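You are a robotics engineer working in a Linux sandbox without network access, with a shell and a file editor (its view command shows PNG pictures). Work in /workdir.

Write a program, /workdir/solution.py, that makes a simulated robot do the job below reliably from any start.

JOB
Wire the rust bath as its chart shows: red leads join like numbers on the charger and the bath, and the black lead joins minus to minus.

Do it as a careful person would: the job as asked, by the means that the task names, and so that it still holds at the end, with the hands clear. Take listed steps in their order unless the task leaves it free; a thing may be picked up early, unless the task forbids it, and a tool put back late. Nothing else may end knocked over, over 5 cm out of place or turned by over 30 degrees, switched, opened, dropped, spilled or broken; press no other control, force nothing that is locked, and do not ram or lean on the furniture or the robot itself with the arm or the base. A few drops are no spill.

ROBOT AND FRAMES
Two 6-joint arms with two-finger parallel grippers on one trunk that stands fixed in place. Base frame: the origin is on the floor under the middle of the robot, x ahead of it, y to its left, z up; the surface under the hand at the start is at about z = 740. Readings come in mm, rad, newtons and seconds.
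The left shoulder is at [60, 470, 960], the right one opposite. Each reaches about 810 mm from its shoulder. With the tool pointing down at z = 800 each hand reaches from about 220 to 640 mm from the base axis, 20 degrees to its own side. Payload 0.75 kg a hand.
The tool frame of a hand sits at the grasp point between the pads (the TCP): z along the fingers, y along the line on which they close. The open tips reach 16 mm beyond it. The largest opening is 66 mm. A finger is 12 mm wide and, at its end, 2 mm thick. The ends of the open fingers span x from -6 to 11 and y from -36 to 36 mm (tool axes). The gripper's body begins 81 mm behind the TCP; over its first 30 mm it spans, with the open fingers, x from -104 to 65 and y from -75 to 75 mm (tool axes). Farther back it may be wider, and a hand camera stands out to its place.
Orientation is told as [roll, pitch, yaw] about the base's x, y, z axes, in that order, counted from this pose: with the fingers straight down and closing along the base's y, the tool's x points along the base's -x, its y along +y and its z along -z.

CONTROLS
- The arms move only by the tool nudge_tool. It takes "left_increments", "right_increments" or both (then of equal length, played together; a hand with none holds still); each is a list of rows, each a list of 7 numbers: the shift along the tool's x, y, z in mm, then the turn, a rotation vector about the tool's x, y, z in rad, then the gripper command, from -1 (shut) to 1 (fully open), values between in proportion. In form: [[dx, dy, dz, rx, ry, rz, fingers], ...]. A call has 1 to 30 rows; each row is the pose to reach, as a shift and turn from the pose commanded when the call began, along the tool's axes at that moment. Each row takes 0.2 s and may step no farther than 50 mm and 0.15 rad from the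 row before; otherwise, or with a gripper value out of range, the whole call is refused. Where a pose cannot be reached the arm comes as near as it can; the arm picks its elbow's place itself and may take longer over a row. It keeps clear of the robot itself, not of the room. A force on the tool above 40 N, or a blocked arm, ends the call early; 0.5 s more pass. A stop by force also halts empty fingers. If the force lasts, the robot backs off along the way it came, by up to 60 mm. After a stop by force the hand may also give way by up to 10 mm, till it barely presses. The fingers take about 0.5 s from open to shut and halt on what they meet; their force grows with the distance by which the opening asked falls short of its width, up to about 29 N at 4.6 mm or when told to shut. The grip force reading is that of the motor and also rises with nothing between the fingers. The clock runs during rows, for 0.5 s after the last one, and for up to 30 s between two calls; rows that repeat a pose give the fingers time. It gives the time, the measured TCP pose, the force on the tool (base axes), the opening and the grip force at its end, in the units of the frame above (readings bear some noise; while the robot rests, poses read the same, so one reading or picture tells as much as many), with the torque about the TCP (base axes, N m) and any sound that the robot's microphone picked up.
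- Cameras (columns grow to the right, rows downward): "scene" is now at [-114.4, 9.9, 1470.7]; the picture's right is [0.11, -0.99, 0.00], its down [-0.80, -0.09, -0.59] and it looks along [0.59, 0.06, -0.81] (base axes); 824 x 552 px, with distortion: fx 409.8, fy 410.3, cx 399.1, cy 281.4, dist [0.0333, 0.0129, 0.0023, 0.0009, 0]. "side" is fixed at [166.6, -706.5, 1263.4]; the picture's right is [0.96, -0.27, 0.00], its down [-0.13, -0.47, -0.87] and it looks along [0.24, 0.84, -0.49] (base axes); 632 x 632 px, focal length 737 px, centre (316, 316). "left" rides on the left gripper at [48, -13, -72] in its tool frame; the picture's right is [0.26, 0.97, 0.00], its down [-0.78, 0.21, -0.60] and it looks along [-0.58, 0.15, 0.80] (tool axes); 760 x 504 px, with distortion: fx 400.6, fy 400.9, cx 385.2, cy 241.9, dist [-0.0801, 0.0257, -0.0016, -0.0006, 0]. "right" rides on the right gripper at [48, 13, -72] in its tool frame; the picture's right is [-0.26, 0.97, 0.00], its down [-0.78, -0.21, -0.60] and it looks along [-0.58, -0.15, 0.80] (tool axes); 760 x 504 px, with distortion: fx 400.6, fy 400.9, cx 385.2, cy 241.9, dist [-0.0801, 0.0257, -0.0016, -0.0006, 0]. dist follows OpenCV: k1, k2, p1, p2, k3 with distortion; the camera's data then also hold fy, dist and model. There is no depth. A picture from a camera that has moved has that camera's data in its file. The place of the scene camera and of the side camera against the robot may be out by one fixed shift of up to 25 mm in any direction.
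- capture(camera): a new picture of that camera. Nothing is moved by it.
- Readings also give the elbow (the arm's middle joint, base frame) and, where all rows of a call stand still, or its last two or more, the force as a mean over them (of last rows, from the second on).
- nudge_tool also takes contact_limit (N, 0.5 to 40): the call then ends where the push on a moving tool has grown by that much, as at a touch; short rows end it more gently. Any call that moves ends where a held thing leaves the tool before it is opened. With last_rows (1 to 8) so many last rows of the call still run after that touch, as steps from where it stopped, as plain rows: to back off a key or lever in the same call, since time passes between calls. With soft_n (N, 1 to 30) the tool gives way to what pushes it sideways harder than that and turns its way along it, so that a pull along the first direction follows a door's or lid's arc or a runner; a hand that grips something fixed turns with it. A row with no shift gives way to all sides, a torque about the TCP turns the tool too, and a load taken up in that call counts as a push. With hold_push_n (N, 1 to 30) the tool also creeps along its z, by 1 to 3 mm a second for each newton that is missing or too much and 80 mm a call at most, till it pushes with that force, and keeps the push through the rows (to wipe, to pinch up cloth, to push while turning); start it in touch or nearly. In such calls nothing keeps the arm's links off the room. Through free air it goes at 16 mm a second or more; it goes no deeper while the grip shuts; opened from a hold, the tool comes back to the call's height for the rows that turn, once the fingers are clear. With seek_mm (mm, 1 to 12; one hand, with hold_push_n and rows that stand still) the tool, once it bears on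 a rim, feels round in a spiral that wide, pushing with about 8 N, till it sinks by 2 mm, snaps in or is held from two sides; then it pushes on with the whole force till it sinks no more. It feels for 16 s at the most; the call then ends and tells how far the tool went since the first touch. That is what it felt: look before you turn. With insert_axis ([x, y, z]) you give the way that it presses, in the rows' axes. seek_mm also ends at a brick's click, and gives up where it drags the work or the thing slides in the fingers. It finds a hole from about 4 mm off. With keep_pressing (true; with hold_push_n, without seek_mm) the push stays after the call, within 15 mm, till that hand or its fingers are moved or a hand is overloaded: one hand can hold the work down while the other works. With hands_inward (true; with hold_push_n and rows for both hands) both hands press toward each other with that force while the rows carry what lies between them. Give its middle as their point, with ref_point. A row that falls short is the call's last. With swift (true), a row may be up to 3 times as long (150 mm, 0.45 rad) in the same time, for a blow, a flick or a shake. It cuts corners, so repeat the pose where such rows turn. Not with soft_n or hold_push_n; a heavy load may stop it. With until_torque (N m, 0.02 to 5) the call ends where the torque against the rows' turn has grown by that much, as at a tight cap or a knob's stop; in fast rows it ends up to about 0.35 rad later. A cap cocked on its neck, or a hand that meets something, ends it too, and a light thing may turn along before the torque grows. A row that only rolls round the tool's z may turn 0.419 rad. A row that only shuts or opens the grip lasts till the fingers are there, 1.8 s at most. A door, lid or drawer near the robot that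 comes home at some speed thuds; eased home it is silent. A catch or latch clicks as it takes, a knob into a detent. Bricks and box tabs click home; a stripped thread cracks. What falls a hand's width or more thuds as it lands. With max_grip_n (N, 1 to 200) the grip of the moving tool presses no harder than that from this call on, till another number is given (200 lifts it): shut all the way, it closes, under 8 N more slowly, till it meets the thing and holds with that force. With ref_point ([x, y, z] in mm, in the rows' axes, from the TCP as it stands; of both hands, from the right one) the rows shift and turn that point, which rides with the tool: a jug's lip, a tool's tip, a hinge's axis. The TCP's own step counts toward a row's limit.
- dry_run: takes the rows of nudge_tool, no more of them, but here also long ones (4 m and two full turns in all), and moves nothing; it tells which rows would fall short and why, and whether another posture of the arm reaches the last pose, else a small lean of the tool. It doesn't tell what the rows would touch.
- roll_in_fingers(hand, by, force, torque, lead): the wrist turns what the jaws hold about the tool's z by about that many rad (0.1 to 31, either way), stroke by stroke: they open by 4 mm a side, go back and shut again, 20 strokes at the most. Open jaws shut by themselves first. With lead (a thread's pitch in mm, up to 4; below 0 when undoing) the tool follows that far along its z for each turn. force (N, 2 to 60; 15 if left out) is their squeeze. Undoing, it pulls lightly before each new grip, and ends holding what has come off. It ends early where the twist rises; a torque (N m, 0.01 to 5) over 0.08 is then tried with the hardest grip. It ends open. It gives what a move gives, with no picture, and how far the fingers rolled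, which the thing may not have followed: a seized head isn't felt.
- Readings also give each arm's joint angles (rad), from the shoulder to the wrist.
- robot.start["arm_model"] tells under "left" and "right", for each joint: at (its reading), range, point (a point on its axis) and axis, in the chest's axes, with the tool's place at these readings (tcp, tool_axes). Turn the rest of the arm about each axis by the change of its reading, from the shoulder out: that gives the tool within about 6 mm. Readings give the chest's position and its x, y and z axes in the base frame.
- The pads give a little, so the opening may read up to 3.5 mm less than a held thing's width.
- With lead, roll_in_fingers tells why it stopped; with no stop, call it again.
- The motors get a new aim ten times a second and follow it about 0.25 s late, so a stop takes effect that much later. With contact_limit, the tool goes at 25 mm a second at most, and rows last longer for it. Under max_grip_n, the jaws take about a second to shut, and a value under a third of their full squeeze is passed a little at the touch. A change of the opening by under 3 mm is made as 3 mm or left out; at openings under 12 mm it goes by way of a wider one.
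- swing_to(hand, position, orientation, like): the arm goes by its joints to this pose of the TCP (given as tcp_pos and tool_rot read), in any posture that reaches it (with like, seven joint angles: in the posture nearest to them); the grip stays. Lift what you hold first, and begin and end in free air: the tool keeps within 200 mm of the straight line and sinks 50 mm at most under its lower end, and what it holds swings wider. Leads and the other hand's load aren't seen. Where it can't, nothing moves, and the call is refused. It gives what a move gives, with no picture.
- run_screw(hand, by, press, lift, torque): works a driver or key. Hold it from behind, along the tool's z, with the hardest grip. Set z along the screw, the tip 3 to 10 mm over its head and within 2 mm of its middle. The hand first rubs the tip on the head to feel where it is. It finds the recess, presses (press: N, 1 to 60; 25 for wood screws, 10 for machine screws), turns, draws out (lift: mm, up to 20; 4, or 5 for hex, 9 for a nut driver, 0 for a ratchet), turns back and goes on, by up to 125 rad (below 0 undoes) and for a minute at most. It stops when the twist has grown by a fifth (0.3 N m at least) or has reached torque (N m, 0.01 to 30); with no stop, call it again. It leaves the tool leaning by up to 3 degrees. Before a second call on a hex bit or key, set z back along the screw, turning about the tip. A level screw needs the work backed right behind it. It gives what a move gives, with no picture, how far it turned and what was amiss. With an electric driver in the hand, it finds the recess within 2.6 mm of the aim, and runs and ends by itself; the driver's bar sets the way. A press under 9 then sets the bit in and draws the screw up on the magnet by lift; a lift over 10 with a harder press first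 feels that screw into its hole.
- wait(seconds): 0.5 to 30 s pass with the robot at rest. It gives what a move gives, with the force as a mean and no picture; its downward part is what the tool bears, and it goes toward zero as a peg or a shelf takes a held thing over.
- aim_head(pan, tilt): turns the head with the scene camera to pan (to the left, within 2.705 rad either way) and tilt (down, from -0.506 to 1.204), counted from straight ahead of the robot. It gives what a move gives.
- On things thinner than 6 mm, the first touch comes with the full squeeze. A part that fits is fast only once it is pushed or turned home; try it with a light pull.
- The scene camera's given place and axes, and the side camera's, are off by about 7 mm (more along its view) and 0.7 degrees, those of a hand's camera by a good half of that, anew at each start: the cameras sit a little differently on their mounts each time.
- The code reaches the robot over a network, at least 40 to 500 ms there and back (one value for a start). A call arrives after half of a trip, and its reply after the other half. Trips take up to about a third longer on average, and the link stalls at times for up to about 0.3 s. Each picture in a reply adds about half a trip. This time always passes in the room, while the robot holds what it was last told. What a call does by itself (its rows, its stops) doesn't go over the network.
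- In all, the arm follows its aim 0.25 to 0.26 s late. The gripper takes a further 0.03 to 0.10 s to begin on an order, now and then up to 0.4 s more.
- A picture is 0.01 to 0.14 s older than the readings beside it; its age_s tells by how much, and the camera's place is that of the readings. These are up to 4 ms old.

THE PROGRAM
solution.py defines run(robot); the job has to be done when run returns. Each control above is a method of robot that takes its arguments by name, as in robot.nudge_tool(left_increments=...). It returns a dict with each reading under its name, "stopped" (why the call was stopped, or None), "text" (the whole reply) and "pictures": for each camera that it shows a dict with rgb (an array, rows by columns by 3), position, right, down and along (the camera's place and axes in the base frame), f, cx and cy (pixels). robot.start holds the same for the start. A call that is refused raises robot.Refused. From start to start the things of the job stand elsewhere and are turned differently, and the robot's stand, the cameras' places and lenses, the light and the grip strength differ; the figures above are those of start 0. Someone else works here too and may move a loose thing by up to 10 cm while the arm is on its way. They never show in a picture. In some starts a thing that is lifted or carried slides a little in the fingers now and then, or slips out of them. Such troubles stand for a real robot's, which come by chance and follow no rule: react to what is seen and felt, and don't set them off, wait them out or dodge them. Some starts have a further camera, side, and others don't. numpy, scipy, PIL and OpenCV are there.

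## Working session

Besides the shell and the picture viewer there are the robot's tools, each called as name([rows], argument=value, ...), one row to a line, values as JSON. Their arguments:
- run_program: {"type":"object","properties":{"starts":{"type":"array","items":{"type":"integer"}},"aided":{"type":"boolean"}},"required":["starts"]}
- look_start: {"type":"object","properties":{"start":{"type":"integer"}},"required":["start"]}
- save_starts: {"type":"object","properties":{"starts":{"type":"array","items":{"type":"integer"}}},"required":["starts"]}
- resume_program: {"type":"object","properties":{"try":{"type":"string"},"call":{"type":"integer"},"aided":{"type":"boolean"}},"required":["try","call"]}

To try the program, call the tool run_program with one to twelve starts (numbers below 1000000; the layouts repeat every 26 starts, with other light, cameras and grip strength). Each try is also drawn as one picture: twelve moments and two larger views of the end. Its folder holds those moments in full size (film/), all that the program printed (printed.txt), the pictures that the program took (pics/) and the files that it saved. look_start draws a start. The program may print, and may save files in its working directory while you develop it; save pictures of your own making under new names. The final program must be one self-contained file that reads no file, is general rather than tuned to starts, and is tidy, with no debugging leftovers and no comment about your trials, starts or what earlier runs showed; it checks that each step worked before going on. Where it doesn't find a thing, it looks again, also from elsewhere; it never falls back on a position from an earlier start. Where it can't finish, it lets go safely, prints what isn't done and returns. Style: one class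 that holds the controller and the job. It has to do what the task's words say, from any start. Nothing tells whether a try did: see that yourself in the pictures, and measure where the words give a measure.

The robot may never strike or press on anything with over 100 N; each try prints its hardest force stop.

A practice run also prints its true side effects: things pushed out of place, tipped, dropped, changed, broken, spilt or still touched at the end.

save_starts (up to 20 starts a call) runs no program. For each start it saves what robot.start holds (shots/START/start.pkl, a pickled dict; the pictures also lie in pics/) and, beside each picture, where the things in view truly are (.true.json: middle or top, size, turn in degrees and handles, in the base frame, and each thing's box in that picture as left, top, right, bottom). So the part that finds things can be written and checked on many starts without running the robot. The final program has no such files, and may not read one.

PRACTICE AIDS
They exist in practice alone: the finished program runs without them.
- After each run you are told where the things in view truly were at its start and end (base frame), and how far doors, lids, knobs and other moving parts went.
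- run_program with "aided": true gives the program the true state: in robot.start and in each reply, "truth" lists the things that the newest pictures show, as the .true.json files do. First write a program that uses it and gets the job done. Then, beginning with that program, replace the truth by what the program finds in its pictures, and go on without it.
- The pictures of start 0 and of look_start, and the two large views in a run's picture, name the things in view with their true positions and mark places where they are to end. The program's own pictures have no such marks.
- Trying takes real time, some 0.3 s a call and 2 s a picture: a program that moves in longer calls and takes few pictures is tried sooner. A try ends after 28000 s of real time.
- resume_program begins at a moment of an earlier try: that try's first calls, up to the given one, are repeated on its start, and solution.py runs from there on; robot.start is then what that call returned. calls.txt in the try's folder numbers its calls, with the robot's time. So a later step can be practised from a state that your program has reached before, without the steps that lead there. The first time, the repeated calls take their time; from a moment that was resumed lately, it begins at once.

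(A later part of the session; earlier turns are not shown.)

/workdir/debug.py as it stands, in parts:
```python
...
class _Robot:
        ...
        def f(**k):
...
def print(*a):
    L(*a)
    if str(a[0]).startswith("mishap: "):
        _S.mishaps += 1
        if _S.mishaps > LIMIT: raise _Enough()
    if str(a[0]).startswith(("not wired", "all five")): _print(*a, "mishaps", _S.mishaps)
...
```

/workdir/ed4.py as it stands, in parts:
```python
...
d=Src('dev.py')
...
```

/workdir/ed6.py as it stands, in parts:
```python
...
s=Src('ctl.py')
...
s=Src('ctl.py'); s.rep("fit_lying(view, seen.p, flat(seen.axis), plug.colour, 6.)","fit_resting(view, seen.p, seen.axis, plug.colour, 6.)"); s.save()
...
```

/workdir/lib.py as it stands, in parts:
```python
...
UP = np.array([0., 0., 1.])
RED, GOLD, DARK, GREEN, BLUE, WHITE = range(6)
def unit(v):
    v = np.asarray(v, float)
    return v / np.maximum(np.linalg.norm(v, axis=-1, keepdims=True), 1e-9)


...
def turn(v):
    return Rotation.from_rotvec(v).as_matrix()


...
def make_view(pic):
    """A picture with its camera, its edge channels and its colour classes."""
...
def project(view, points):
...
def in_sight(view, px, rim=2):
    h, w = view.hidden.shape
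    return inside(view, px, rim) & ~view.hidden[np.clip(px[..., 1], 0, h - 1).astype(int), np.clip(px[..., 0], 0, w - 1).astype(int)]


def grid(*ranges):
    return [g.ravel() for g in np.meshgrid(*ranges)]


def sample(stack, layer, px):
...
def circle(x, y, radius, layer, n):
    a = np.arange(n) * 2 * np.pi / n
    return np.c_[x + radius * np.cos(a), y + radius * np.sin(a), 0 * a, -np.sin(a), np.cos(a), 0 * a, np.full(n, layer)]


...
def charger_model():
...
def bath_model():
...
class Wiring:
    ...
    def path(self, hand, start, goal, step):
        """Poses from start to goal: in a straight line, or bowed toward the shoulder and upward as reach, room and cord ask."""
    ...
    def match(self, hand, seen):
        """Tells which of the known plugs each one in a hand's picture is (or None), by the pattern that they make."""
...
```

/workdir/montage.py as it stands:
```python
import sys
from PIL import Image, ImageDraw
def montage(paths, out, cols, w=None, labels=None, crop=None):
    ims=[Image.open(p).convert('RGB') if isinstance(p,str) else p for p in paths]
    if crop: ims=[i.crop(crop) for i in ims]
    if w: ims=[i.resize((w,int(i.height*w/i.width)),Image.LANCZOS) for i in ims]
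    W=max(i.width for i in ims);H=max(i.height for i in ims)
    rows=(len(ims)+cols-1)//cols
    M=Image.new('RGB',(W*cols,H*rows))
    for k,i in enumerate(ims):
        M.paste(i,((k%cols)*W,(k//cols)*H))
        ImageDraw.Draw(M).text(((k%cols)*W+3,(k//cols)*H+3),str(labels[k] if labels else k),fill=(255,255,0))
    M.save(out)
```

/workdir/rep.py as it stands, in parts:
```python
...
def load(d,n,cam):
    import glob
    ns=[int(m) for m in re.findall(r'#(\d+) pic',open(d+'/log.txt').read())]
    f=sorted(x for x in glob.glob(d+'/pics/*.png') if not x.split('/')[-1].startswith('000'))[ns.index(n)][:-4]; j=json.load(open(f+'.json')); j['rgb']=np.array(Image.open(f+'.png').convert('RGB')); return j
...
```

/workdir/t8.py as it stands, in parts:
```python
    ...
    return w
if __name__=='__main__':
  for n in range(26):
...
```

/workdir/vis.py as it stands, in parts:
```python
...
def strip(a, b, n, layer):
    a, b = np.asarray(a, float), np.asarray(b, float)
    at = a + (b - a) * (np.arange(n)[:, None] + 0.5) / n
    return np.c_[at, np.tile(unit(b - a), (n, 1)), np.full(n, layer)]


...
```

View /workdir/v/a.png

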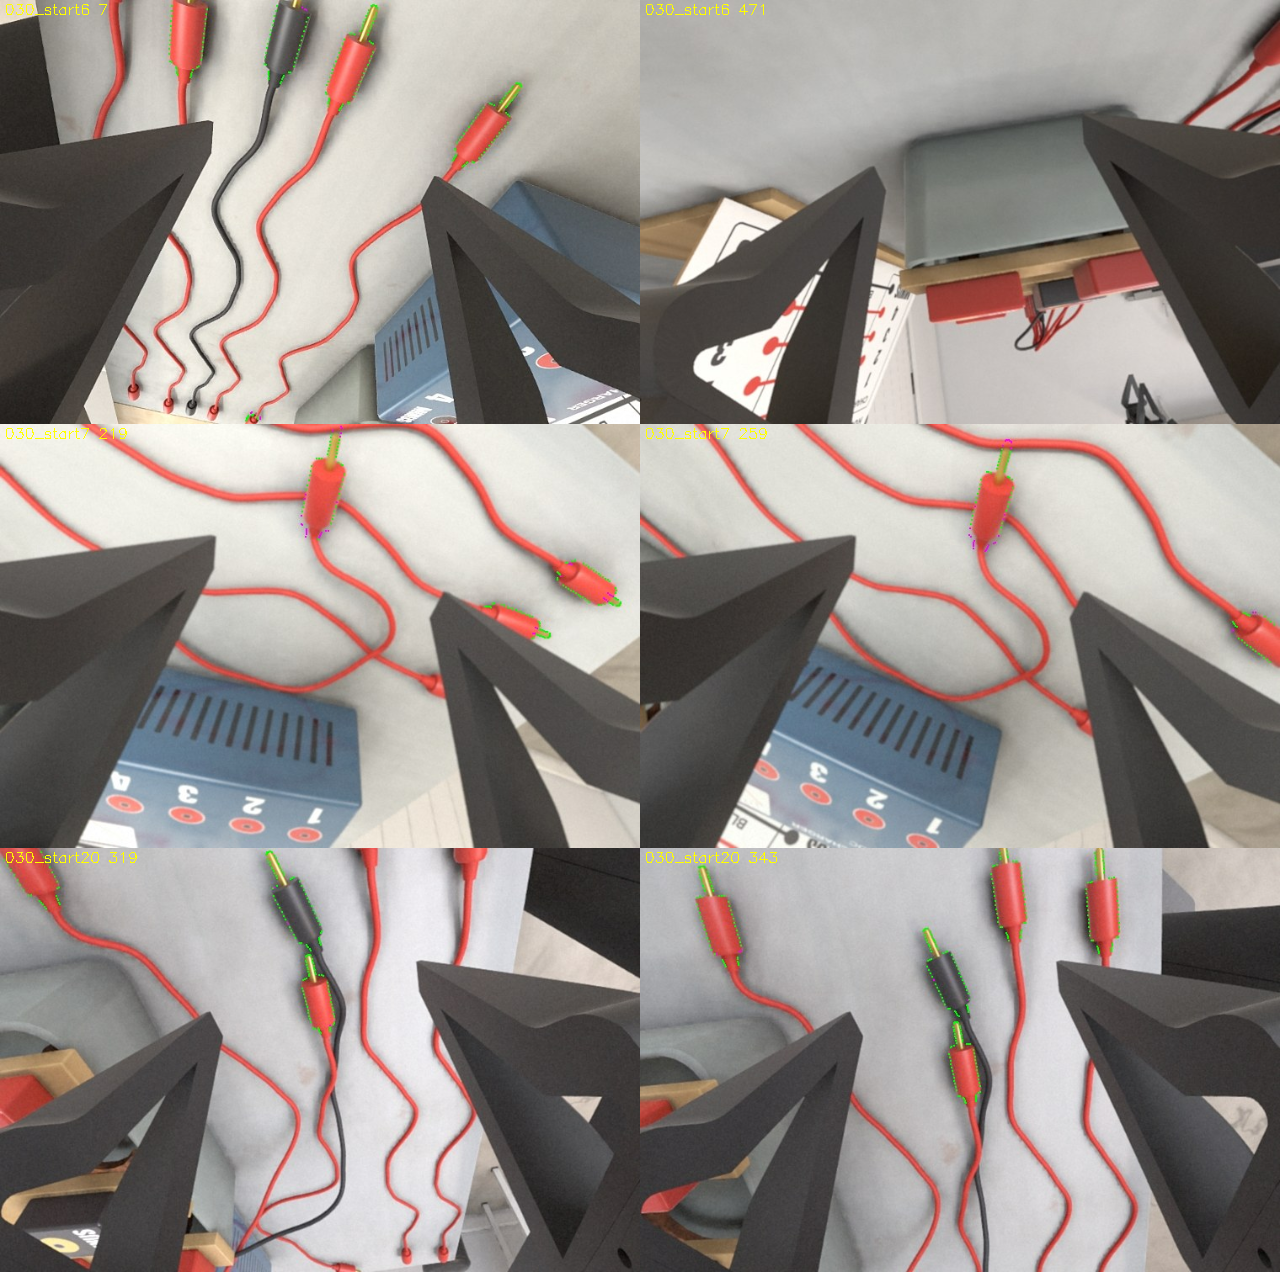

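```bash
cd /workdir; python3 -c "
from montage import *
montage(['runs/032_start1/o%d.jpg'%k for k in (972,975,977)],'v/a.png',3,crop=(180,0,600,300),labels=(972,975,977))"
```

```text
(no output)
```

View /workdir/v/a.png

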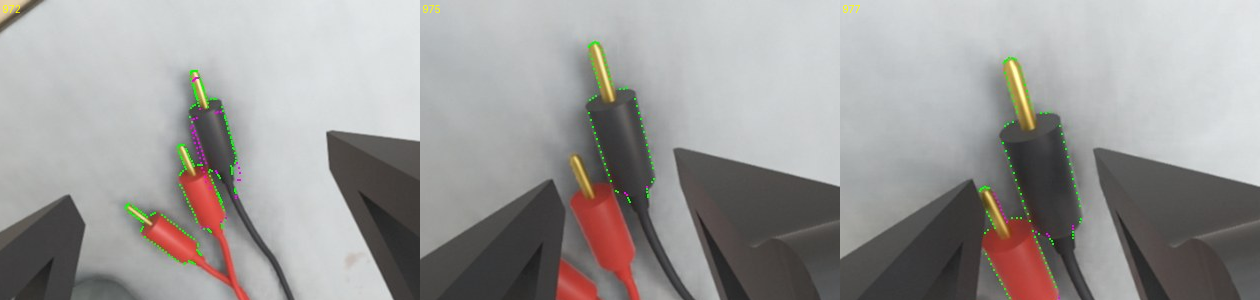

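```bash
cd /workdir; cat > t17.py <<'E'
import sys,glob,re,numpy as np
# per insertion: sequence of sweeps, soundings, presses
for d in sorted(glob.glob('runs/'+sys.argv[1]+'*')):
    out=None; call=0
    L=[l.strip() for l in open(d+'/log.txt')]
    for i,t in enumerate(L):
        m=re.match(r'#(\d+)',t)
        if m: call=int(m.group(1))
        if t.startswith(('insert','survey')):
            if out and (sum(o.startswith('P') for o in out)>=int(sys.argv[2]) ): print(' '.join(out))
            out=[d[9:],t[7:8]+t.split()[-1],'#%d'%call] if t.startswith('insert') else None
        if out is None: continue
        if t.startswith('sweep'): out.append('\n   SW')
        elif t.startswith('sound'): out.append('\n      S#%d'%call)
        elif t.startswith('held'):
            w=t.replace('[',' ').replace(']',' ').split(); out.append('h%s(%s,%s|%s,%s,%s)'%('!' if w[1]=='True' else '',w[2][1:],w[3][1:],w[4],w[6],w[8][:2]))
        elif t.startswith('= sounded'): w=t.replace('[',' ').replace(']',' ').split(); out.append('->(%s,%s)'%(w[2],w[4]))
        elif t.startswith('press'):
            r=next((x for x in L[i+1:] if x.startswith(('= ','!!'))),''); out.append('P'+r[2:7])
        elif t.startswith(('shove','pull_out')): out.append(t)
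        elif 'heard: snap' in t: out.append('SNAP')
E
python3 t17.py 032 3 | cut -c1-200
```

```text
start0 b1 #681 h(.94,.00|-0.4,18.2,49) h(.89,.88|-0.4,18.2,49) h(.82,.82|-0.6,18.1,49) 
   SW 
      S#711 h(.53,.42|-0.8,17.9,49) h!(.83,.94|-2.5,20.4,33) ->(-1.5,17.3) P0.94 
      S#721 h(.54,.32|-1.5,17.2,33) h!(.84,.91|-2.4,20.2,30) ->(-1.1,16.3) P7.22 pull_out h(.37,.12|-0.9,16.6,30) h!(.79,.94|-3.4,19.9,25) 
   SW 
      S#759 h(.22,.13|-3.5,19.8,25) h!(.37,.41|-4.5,17.,0.) ->(-1.4,14.3) P20.27 shove pull_out
start1 cminus #62 h(.83,.76|3.9,13.2,58) h(.91,.88|3.8,13.2,58) h(.87,.89|3.8,13.2,58) 
   SW 
      S#89 h(.75,.72|3.7,13.2,58) ->(3.7,13.2) P1.17 
      S#102 h(.68,.59|3.6,13.2,58) h!(.64,.53|4.4,11.7,64) ->(4.5,9.) P-1.15 
      S#113 h(.40,.53|4.9,9.3,58) h!(.83,.82|3.9,12.6,61) ->(3.9,12.6) P16.48 SNAP
start1 c3 #454 h(.84,.82|2.8,13.6,55) h(.85,.79|2.8,13.5,55) h(.89,.86|2.6,13.5,55) 
   SW 
      S#480 h(.66,.35|2.7,13.6,55) h!(.92,.87|3.2,14.1,56) ->(3.3,13.3) P0.59 
      S#493 h(.75,.53|3.4,13.3,56) h!(.70,.70|3.3,13.8,57) ->(3.6,12.) P-0.20 
      S#505 h(.56,.53|3.8,12.1,56) h!(.66,.82|3.9,12.5,61) ->(3.8,12.8) P0.73 pull_out h(.56,.47|3.7,12.7,61) h!(.86,.87|3.,14.3,55) 
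   SW 
      S#539 h(.85,.81|3.,14.3,55) ->(3.1,13.8) P16.22 SNAP
start11 c3 #263 h(.87,.82|-1.8,16.9,59) h(.84,.88|-1.9,16.9,59) h(.85,.71|-1.9,16.9,59) 
   SW 
      S#290 h(.69,.65|-2.,16.8,59) h!(.78,.82|-2.5,17.5,61) ->(-1.4,14.1) P0.17 
      S#302 h(.51,.59|-1.5,14.,59) h!(.72,.85|-1.7,16.3,67) ->(-1.4,15.) P0.94 
      S#314 h(.67,.57|-1.3,15.,67) h!(.72,.76|-2.5,16.5,59) ->(0.,9.3) P0.15 pull_out h(.24,.23|0.4,9.4,67) h!(.98,.94|-2.8,17.3,60) 
   SW 
      S#350 h(.58,.12|-2.9,17.3,60) h!(.78,.76|-3.5,15.8,57) ->(-2.,10.) P-1.87 
      S#361 h(.44,.24|-1.9,10.2,57) h!(.78,.71|-3.4,16.5,59) ->(-3.2,15.9) P17.56 SNAP
start11 b1 #1018 h(.91,.76|2.3,14.,54) h(.91,.79|2.1,14.,54) h(.81,.53|2.1,14.,54) h!(.74,.52|1.9,14.4,55) 
   SW 
      S#1046 h(.86,.70|2.,14.,54) h!(.85,.66|1.9,14.3,55) ->(3.3,8.2) P1.67 
      S#1060 h(.22,.36|3.7,8.4,54) h!(.59,.42|1.9,14.2,55) ->(4.6,2.4) P-2.85 
      S#1072 h(.23,.18|4.7,2.5,54) h!(.91,.87|1.9,14.,58) ->(3.,8.7) P16.73 SNAP
start11 bminus #1132 h(.88,.67|3.1,13.6,55) h!(.87,.67|3.,13.9,55) h(.93,.82|3.1,13.6,55) h(.92,.82|3.1,13.6,55) 
   SW 
      S#1159 h(.90,.81|3.,13.6,55) ->(3.8,9.9) P1.16 
      S#1172 h(.66,.59|4.1,10.1,55) h!(.90,.00|3.4,12.2,54) ->(4.4,7.7) P-0.95 
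      S#1182 h(.58,.47|4.3,7.6,54) h!(.91,.88|3.4,13.,62) ->(4.2,9.) P-0.73 pull_out h(.48,.35|4.5,9.2,62) h!(.93,.88|2.9,13.8,55) 
   SW 
      S#1218 h(.93,.82|2.9,13.8,55) ->(3.5,10.9) P15.83 SNAP
start12 cminus #193 h(.88,.88|6.1,14.4,52) h(.89,.88|6.1,14.4,52) h(.88,.88|6.1,14.4,52) 
   SW 
      S#219 h(.89,.88|6.1,14.3,52) ->(6.3,13.) P0.72 
      S#232 h(.83,.59|6.3,13.1,52) h!(.84,.82|6.1,13.9,58) ->(6.3,12.6) P-0.11 
      S#244 h(.77,.52|6.3,12.6,58) h!(.84,.78|6.1,14.,57) ->(6.3,11.9) P0.47 pull_out h(.69,.41|6.4,12.1,57) h!(.92,.00|6.,14.4,53) 
   SW 
      S#280 h(.50,.00|6.,14.3,53) h!(.94,.79|8.,14.4,57) ->(8.1,13.6) P0.08 
      S#292 h(.85,.76|8.1,13.7,57) ->(8.2,13.4) P0.92 
      S#304 h(.76,.59|8.1,13.4,57) h!(.91,.47|8.1,13.9,63) ->(8.3,11.7) P10.85 shove SNAP pull_out
start20 b2 #531 h(.62,.53|3.7,14.8,52) h!(.75,.00|4.7,13.4,51) h(.68,.72|4.8,13.4,51) h(.72,.71|4.6,13.3,51) 
   SW 
      S#558 h(.65,.35|4.5,13.3,51) h!(.79,.54|4.,15.3,50) ->(5.1,10.3) P0.12 
      S#571 h(.54,.41|4.8,10.1,51) h!(.68,.65|4.4,13.7,58) ->(4.8,11.5) P1.66 
      S#584 h(.46,.33|4.8,11.5,58) h!(.73,.91|3.9,14.2,54) ->(4.1,13.2) P12.78 shove SNAP
start7 c4 #680 h(.74,.76|2.3,16.8,54) h(.82,.87|2.2,16.7,54) h(.78,.80|1.9,16.6,54) 
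   SW 
      S#705 h(.52,.29|1.9,16.6,54) h!(.54,.52|2.7,15.2,61) ->(2.4,16.3) P-0.69 
      S#716 h(.49,.24|2.6,16.4,61) h!(.46,.59|2.2,15.,55) ->(1.7,17.2) P1.27 
      S#729 h(.54,.64|1.7,17.3,55) h!(.55,.69|2.1,16.1,54) ->(1.9,16.4) P10.81 shove SNAP
```

```bash
cd /workdir; cat > t18.py <<'E'
import sys,glob,re,numpy as np
rows=[]
for d in sorted(sum((glob.glob('runs/'+a+'*') for a in sys.argv[1:]),[])):
    L=[l.strip() for l in open(d+'/log.txt')]; k=0; sw=False
    for i,t in enumerate(L):
        if t.startswith('insert'): k=0; dev=t.split()[1]; sw=False; hs=[]
        if t.startswith('sweep'): sw=True; k=0
        if t.startswith('held'):
            w=t.replace('[',' ').replace(']',' ').split()
            try: h=float(w[6]); 
            except: pass
        if t.startswith('= sounded'):
            w=t.replace('[',' ').replace(']',' ').split(); corr=float(w[4])-h
            r=next((x for x in L[i+1:] if x.startswith(('press','!!'))),'')
            if not r.startswith('press'): continue
            j=L.index(r,i); r=next((x for x in L[j+1:] if x.startswith(('= ','!!'))),'')
            if r.startswith('!!'): continue
            rows.append((dev,sw,k,corr,float(r[2:])>3.5)); k+=1
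for dev in ('charger','bath'):
  for sw in (False,True):
    for k in (0,1,2):
        R=[r for r in rows if r[:3]==(dev,sw,k)]
        if R: print(dev,'swept' if sw else 'plain',k,len(R),'hit',sorted(round(r[3],1) for r in R if r[4]),'MISS',sorted(round(r[3],1) for r in R if not r[4]))
E
python3 t18.py 032; echo; python3 t18.py 030 029 028 027
```

```text
charger swept 0 42 hit [-9.2, -5.7, -4.4, -2.3, -2.3, -1.6, -1.4, -1.3, -1.1, -0.9, -0.9, -0.8, -0.6, -0.5, -0.5, -0.4, -0.2, -0.1, 0.4, 0.5, 0.7, 0.7, 0.9, 1.0, 1.1, 1.1, 1.4, 1.5, 2.0, 2.2, 2.5] MISS [-5.8, -4.2, -3.4, -1.4, -1.3, -1.0, -0.8, -0.8, 0.0, 0.1, 1.1]
charger swept 1 11 hit [-1.6, -0.8, -0.6, 0.0, 0.3] MISS [-2.7, -1.8, -1.3, -1.3, -0.3, 2.2]
charger swept 2 6 hit [-2.2, 0.0, 0.3] MISS [-7.2, -2.1, 0.3]
bath swept 0 17 hit [-8.2, -5.2, -3.4, -3.4, -3.1, -2.9, -2.7, -2.5, -0.7, -0.7] MISS [-8.2, -6.1, -5.0, -4.8, -4.4, -3.7, -3.1]
bath swept 1 7 hit [-4.0, -3.9, -3.1, -0.3] MISS [-11.8, -4.5, -2.2]
bath swept 2 3 hit [-5.3, -1.0] MISS [-4.0]
Traceback (most recent call last):
  File "/workdir/t18.py", line 4, in <module>
    L=[l.strip() for l in open(d+'/log.txt')]; k=0; sw=False
                          ~~~~^^^^^^^^^^^^^^
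FileNotFoundError: [Errno 2] No such file or directory: 'runs/028_start6/log.txt'
```

```bash
cd /workdir; python3 t18.py 030 029 027
```

```text
charger plain 0 31 hit [-1.5, -1.2, -1.1, -1.1, 0.0, 0.0, 0.0, 0.2, 0.5, 0.6, 0.6, 0.7, 1.0, 1.2, 1.2, 1.6, 1.8, 1.8, 1.8, 1.8, 1.9, 2.0, 2.1, 2.8] MISS [-6.5, -1.5, -0.7, -0.6, -0.2, 2.3, 3.9]
charger plain 1 7 hit [-1.7, -0.8, -0.6, 0.1] MISS [-5.6, -3.1, 3.5]
charger plain 2 3 hit [] MISS [-5.6, 0.5, 4.0]
charger swept 0 12 hit [-1.4, -1.4, -1.2, -0.6, -0.6, -0.5, 0.0, 0.1, 0.6, 0.6, 2.4, 2.6] MISS []
bath plain 0 4 hit [-5.1, -3.1, -3.1, -2.5] MISS []
bath swept 0 1 hit [] MISS [-4.5]
```

```bash
cd /workdir; ls runs/032_start1/pics/*.png | wc -l; ls runs/032_start1/o*.jpg | wc -l; ls runs/032_start1/pics | grep -E "^97" ; grep -l fits.pkl *.py; cat > t19.py <<'E'
import sys,glob,pickle,cv2,os
from lib import *
from PIL import Image
models={'charger':charger_model(),'bath':bath_model()}
data=[]
for d in sorted(sum((glob.glob('runs/'+a+'*') for a in sys.argv[1:]),[])):
    if not os.path.exists(d+'/fits.pkl'): continue
    fits={}
    with open(d+'/fits.pkl','rb') as f:
        while True:
            try: r=pickle.load(f)
            except EOFError: break
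            if r['n'] not in fits or r['found'][2]>fits[r['n']]['found'][2]: fits[r['n']]=r
    call=0; cur=None
    import re
    for l in open(d+'/log.txt'):
        t=l.strip(); m=re.match(r'#(\d+)',t)
        if m: call=int(m.group(1))
        if t.startswith('insert'): cur=dict(run=d[5:],dev=t.split()[1],name=t.split()[2],call=call,views=[],swept=False); data.append(cur)
        if t.startswith('survey'): cur=None
        if cur and t.startswith('sweep'): cur['swept']=True
        if cur and m and ' pic ' in t and call in fits and len(cur['views'])<4:
            hand=t.split()[2]; fn=d+'/pics/%03d_%s.png'%(call-1,hand)
            if not os.path.exists(fn): fn=d+'/pics/%03d_%s.png'%(call,hand)
            if os.path.exists(fn): cur['views'].append(dict(fits[call],file=fn,swept=cur['swept']))
pickle.dump(data,open('appr.pkl','wb')); print(len(data),sum(len(c['views'])>=3 for c in data))
E
python3 t19.py 032 030 029 027
```

```text
152
149
970_left.json
970_left.png
972_left.json
972_left.png
debug.py
solution.py
t4.py
t5.py
104 5
```

```bash
cd /workdir; ls runs/032_start1/pics/*.png | sed 's/.*\///' | sort -n | head -12 | tr '\n' ' '; echo; grep " pic " runs/032_start1/log.txt | head -12 | awk '{print $1,$3}' | tr '\n' ' '; echo; ls runs/032_start1/pics/*.png | sed 's/.*\///' | sort -n | tail -8 | tr '\n' ' '; echo;  grep " pic " runs/032_start1/log.txt | tail -8 | awk '{print $1,$3}' | tr '\n' ' '; grep -c " pic " runs/032_start1/log.txt
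```

```text
000_left.png 000_right.png 000_scene.png 000_side.png 005_scene.png 009_left.png 011_left.png 015_left.png 026_left.png 043_left.png 045_left.png 053_scene.png 
#4 scene #7 left #9 left #12 left #21 left #35 left #37 left #43 scene #46 left #50 left #53 left #62 left 
1046_scene.png 1049_right.png 1051_right.png 1053_right.png 1063_scene.png 1066_right.png 1068_right.png 1070_right.png 
#987 scene #990 right #992 right #994 right #1004 scene #1007 right #1009 right #1011 right 148
```

```bash
cd /workdir; python3 - <<'E'
s=open('t19.py').read()
s=s.replace("    call=0; cur=None\n","    call=0; cur=None; k=-1\n    P=sorted([f for f in glob.glob(d+'/pics/*.png') if not os.path.basename(f).startswith('000')],key=lambda f:int(os.path.basename(f).split('_')[0]))\n")
s=s.replace("        if t.startswith('insert')","        if m and ' pic ' in t: k+=1\n        if t.startswith('insert')")
s=s.replace("""            hand=t.split()[2]; fn=d+'/pics/%03d_%s.png'%(call-1,hand)
            if not os.path.exists(fn): fn=d+'/pics/%03d_%s.png'%(call,hand)
            if os.path.exists(fn): cur""","""            fn=P[k] if k<len(P) else ''
            if fn: cur""")
open('t19.py','w').write(s)
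E
python3 t19.py 032 030 029 027
cat > t20.py <<'E'
import pickle,cv2,sys
from lib import *
from PIL import Image
data=[c for c in pickle.load(open('appr.pkl','rb')) if len(c['views'])>=3]
models={'charger':charger_model(),'bath':bath_model()}
def load(r):
    v=make_view(dict(r['pic'],rgb=np.array(Image.open(r['file']).convert('RGB')))); v.p,v.R=r['p'],r['R']
    v.hidden=np.unpackbits(r['hidden'])[:v.hidden.size].reshape(v.hidden.shape).astype(bool); return v
def cover(v,dev,name,p,R):
    radii=(13,15) if dev=='charger' else (6,8)
    ring=np.vstack([circle(0,0,r,0,40)[:,:3] for r in radii]); px=project(v,p+(models[dev].sockets[name]+ring)@R.T)
    return np.mean((sample(v.paint,RED,px)+sample(v.paint,DARK,px)>0.6)&in_sight(v,px)),np.mean(in_sight(v,px))
if __name__=='__main__':
    out=[]
    for c in data:
        crops=[]; vals=[]
        for r in c['views'][1:3]:
            v=load(r); p,R=r['found'][:2]; vals.append(cover(v,c['dev'],c['name'],p,R))
            at=project(v,p+R@models[c['dev']].sockets[c['name']]); rad=24*v.f[0]/((p+R@models[c['dev']].sockets[c['name']]-v.p)@v.R[:,2])
            crops.append(cv2.warpAffine(v.rgb,np.array([[55/rad,0,55-at[0]*55/rad],[0,55/rad,38-at[1]*55/rad]]),(110,76),flags=cv2.INTER_AREA))
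        out.append((max(x[0] for x in vals),c,vals,np.hstack(crops)))
    pickle.dump(out,open('cov.pkl','wb'))
    out.sort(key=lambda o:-o[0]); ims=[]
    for m,c,vals,im in out:
        im=np.pad(im,((12,0),(0,4),(0,0))); cv2.putText(im,'%s %s%s #%d %.2f %.2f'%(c['run'].replace('start',''),c['dev'][0],c['name'][0],c['call'],vals[0][0],vals[1][0]),(0,10),0,.38,(255,255,0),1); ims.append(im)
    while len(ims)%7: ims.append(0*ims[0])
    cv2.imwrite('v/a.png',np.vstack([np.hstack(ims[i:i+7]) for i in range(0,len(ims),7)])[...,::-1])
E
python3 t20.py
```

```text
104 102
```

View /workdir/v/a.png

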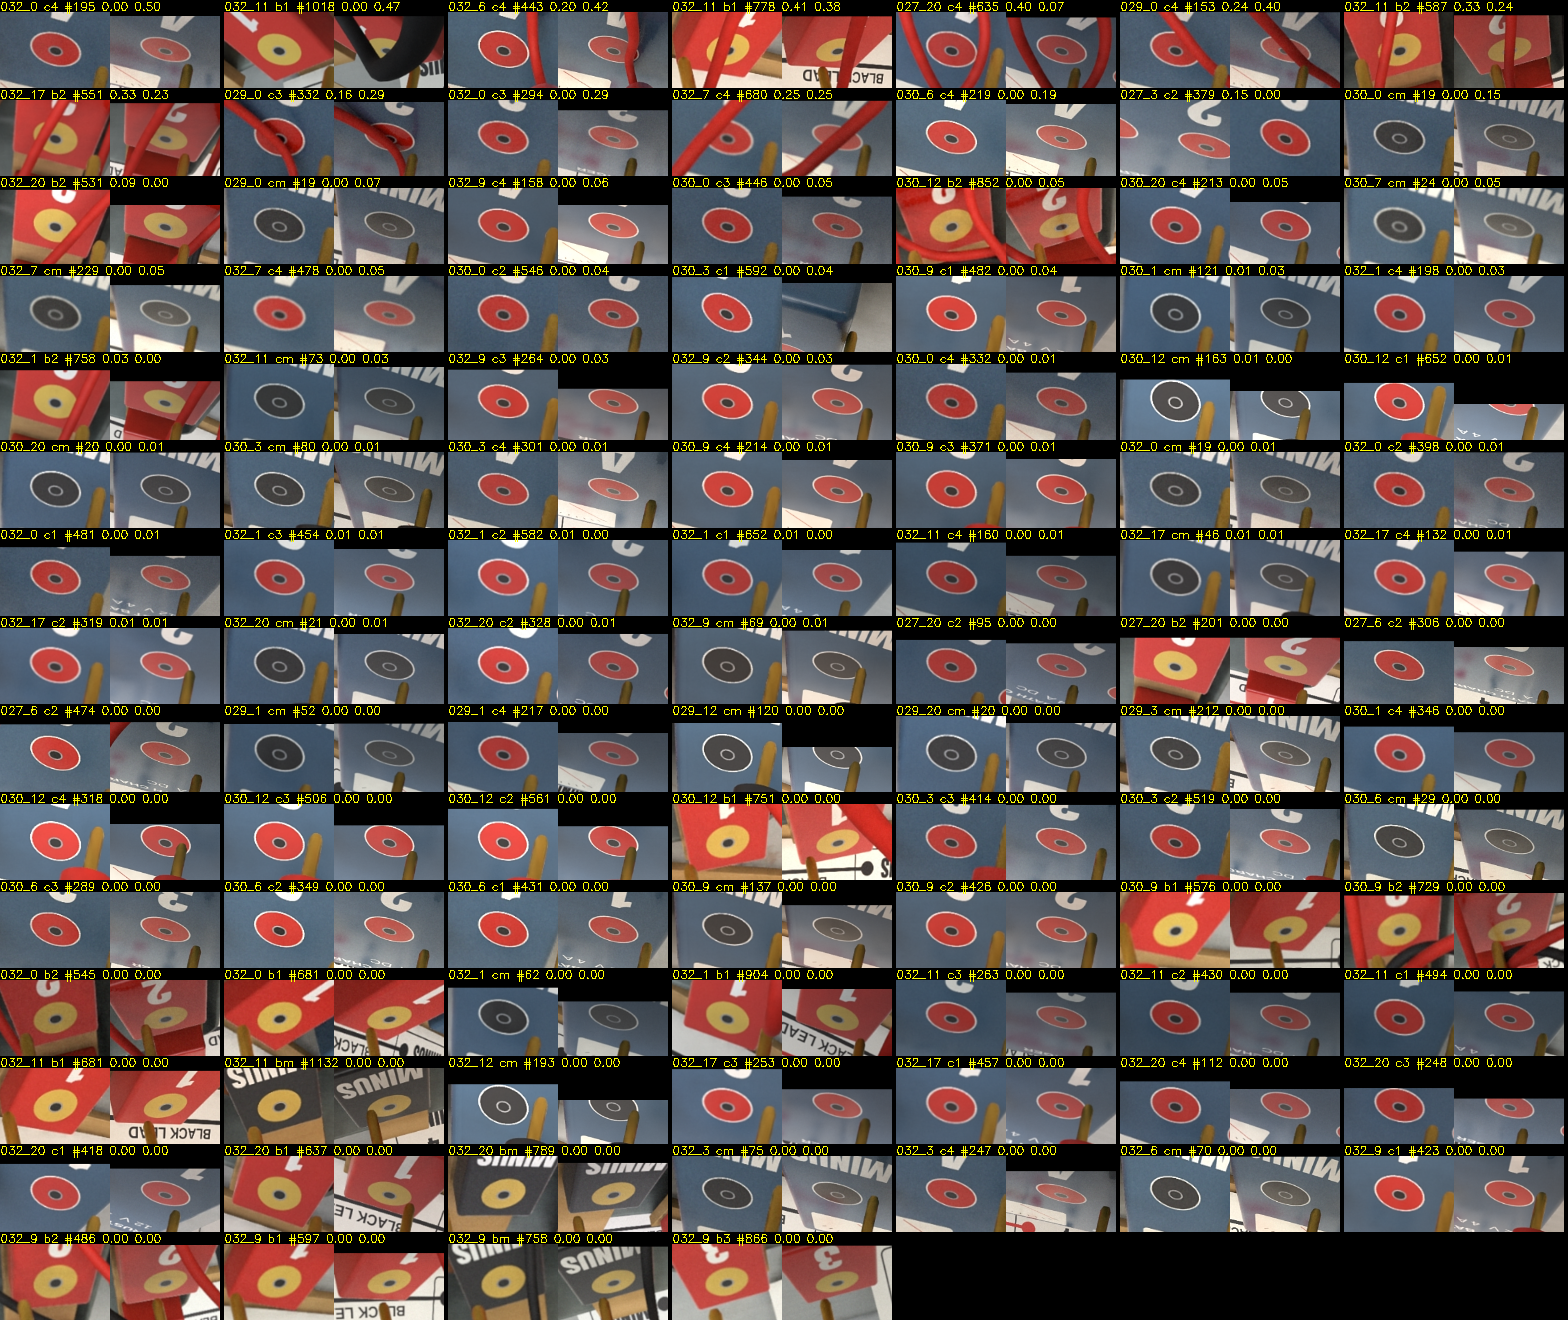

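```bash
cd /workdir; cat > t21.py <<'E'
import pickle,cv2,sys
from t20 import *
def cover2(v,dev,name,p,R):
    radii=(12.5,14) if dev=='charger' else (6,8.6)
    ring=np.vstack([circle(0,0,r,0,40)[:,:3] for r in radii]); px=project(v,p+(models[dev].sockets[name]+ring)@R.T)
    px=px[in_sight(v,px)]
    if len(px)<10: return 0,0
    red,dark=(sample(v.hue,l,px) for l in (RED,DARK))
    return np.sum(red>np.percentile(red,30)+45),np.sum(dark>np.percentile(dark,50)+40)
out=[]
for c in data:
    vals=[]
    for r in c['views'][1:4]:
        if r['swept'] : continue
        v=load(r); p,R=r['found'][:2]; vals.append(tuple(int(x) for x in cover2(v,c['dev'],c['name'],p,R)))
    out.append((max(sum(x) for x in vals),c['run'],c['dev'][0]+c['name'],c['call'],vals))
for o in sorted(out)[::-1][:36]: print(*o)
E
python3 t21.py
```

```text
60 032_start11 b1 778 [(29, 30), (30, 30)]
44 027_start6 c2 474 [(0, 0), (0, 0), (22, 22)]
36 032_start11 b2 587 [(25, 11), (18, 17)]
30 032_start17 b2 551 [(24, 6), (18, 10)]
27 029_start0 c4 153 [(20, 0), (17, 10)]
25 030_start12 b1 751 [(0, 0), (0, 0), (25, 0)]
22 029_start0 c3 332 [(13, 3), (16, 6)]
22 027_start20 c4 635 [(22, 0), (0, 0)]
21 030_start9 b2 729 [(0, 0), (0, 0), (21, 0)]
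20 032_start7 c4 680 [(20, 0), (14, 6)]
20 032_start6 c4 443 [(13, 0), (12, 8)]
17 032_start20 b2 531 [(9, 8), (0, 0)]
15 027_start3 c2 379 [(15, 0), (0, 0), (0, 0)]
10 032_start1 b2 758 [(4, 4), (5, 5)]
10 030_start12 b2 852 [(0, 0), (5, 5)]
9 027_start20 b2 201 [(0, 0), (0, 0), (0, 9)]
5 032_start11 b1 1018 [(0, 0), (0, 5)]
5 030_start9 b1 576 [(0, 0), (0, 0), (0, 5)]
5 030_start6 cminus 29 [(0, 0), (0, 0), (0, 5)]
5 030_start3 c1 592 [(0, 0), (0, 5), (0, 0)]
4 030_start6 c3 289 [(0, 0), (0, 0), (0, 4)]
4 030_start3 c4 301 [(0, 0), (0, 0), (0, 4)]
4 030_start3 c2 519 [(0, 0), (0, 0), (0, 4)]
4 029_start3 cminus 212 [(0, 0), (0, 0), (0, 4)]
4 029_start1 cminus 52 [(0, 0), (0, 0), (0, 4)]
4 029_start1 c4 217 [(0, 0), (0, 0), (0, 4)]
4 027_start20 c2 95 [(0, 0), (0, 0), (0, 4)]
3 030_start9 cminus 137 [(0, 0), (0, 0), (0, 3)]
3 030_start9 c2 426 [(0, 0), (0, 0), (0, 3)]
3 030_start6 c2 349 [(0, 0), (0, 0), (0, 3)]
3 030_start3 cminus 80 [(0, 0), (0, 0), (0, 3)]
3 027_start6 c2 306 [(0, 0), (0, 0), (0, 3)]
2 032_start17 c1 457 [(0, 0), (0, 2)]
2 030_start0 c4 332 [(0, 0), (0, 0), (0, 2)]
1 032_start3 cminus 75 [(0, 0), (0, 1)]
1 032_start17 c2 319 [(0, 0), (0, 1)]
```

```bash
cd /workdir; cat > t22.py <<'E'
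import sys,glob,pickle,cv2
from lib import *
np.set_printoptions(precision=2,suppress=True,linewidth=200)
rows=[]
for d in sorted(glob.glob('runs/032_*')):
    ever=set()
    for f in sorted(glob.glob(d+'/s[01]*.pkl')):
        s=pickle.load(open(f,'rb')); v=make_view(dict(s['pic'],rgb=cv2.imdecode(s['pic']['rgb'],1)))
        m=bath_model(); p,h,_,filled=s['devices'][1]
        if 'b' in f and d.endswith(('t11','t20','t9')) and int(f[-8:-4])>{'11':1200,'20':860,'t9':800}[d[-2:]]: ever.add('minus')
        for name,o in m.sockets.items():
            at=p+turn(UP*h)@o; across=unit(np.cross(at-v.p,UP))
            up,aside=grid((0,2),(-3,0,3)); px=project(v,at+up[:,None]*UP+aside[:,None]*across)
            up,aside=grid((0,2),(-5,-3,3,5)); px2=project(v,at+up[:,None]*UP+aside[:,None]*across)
            rows.append((name,name in filled or name in ever,sample(v.paint,GOLD,px).mean(),sample(v.edge,GOLD,px).mean(),sample(v.edge,GOLD,px2).mean(),sample(v.edge,3,px2).mean()))
for names in (['minus'],list('1234')):
    for fil in (True,False):
        F=np.array([r[2:] for r in rows if r[0] in names and r[1]==fil]); print(names,fil,len(F)); print(np.percentile(F,[0,5,50,95,100],axis=0))
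E
python3 t22.py
```

```text
['minus'] True 1
[[ 0.81 24.67 21.7  56.  ]
 [ 0.81 24.67 21.7  56.  ]
 [ 0.81 24.67 21.7  56.  ]
 [ 0.81 24.67 21.7  56.  ]
 [ 0.81 24.67 21.7  56.  ]]
['minus'] False 126
[[  0.92  24.34  26.34  49.9 ]
 [  0.94  29.61  27.81  69.01]
 [  1.    98.08  95.84 168.19]
 [  1.   110.23 113.52 189.71]
 [  1.   112.51 115.75 194.34]]
['1', '2', '3', '4'] True 70
[[ 0.   11.17 14.64 45.59]
 [ 0.   14.24 16.41 46.07]
 [ 0.   31.24 31.27 59.76]
 [ 0.   42.78 43.31 70.8 ]
 [ 0.   43.49 43.52 72.14]]
['1', '2', '3', '4'] False 438
[[  0.08  54.66  58.06 101.15]
 [  0.96  83.02  79.32 136.06]
 [  1.    97.9   94.93 157.25]
 [  1.   110.42 113.88 181.79]
 [  1.   116.42 119.08 188.86]]
```

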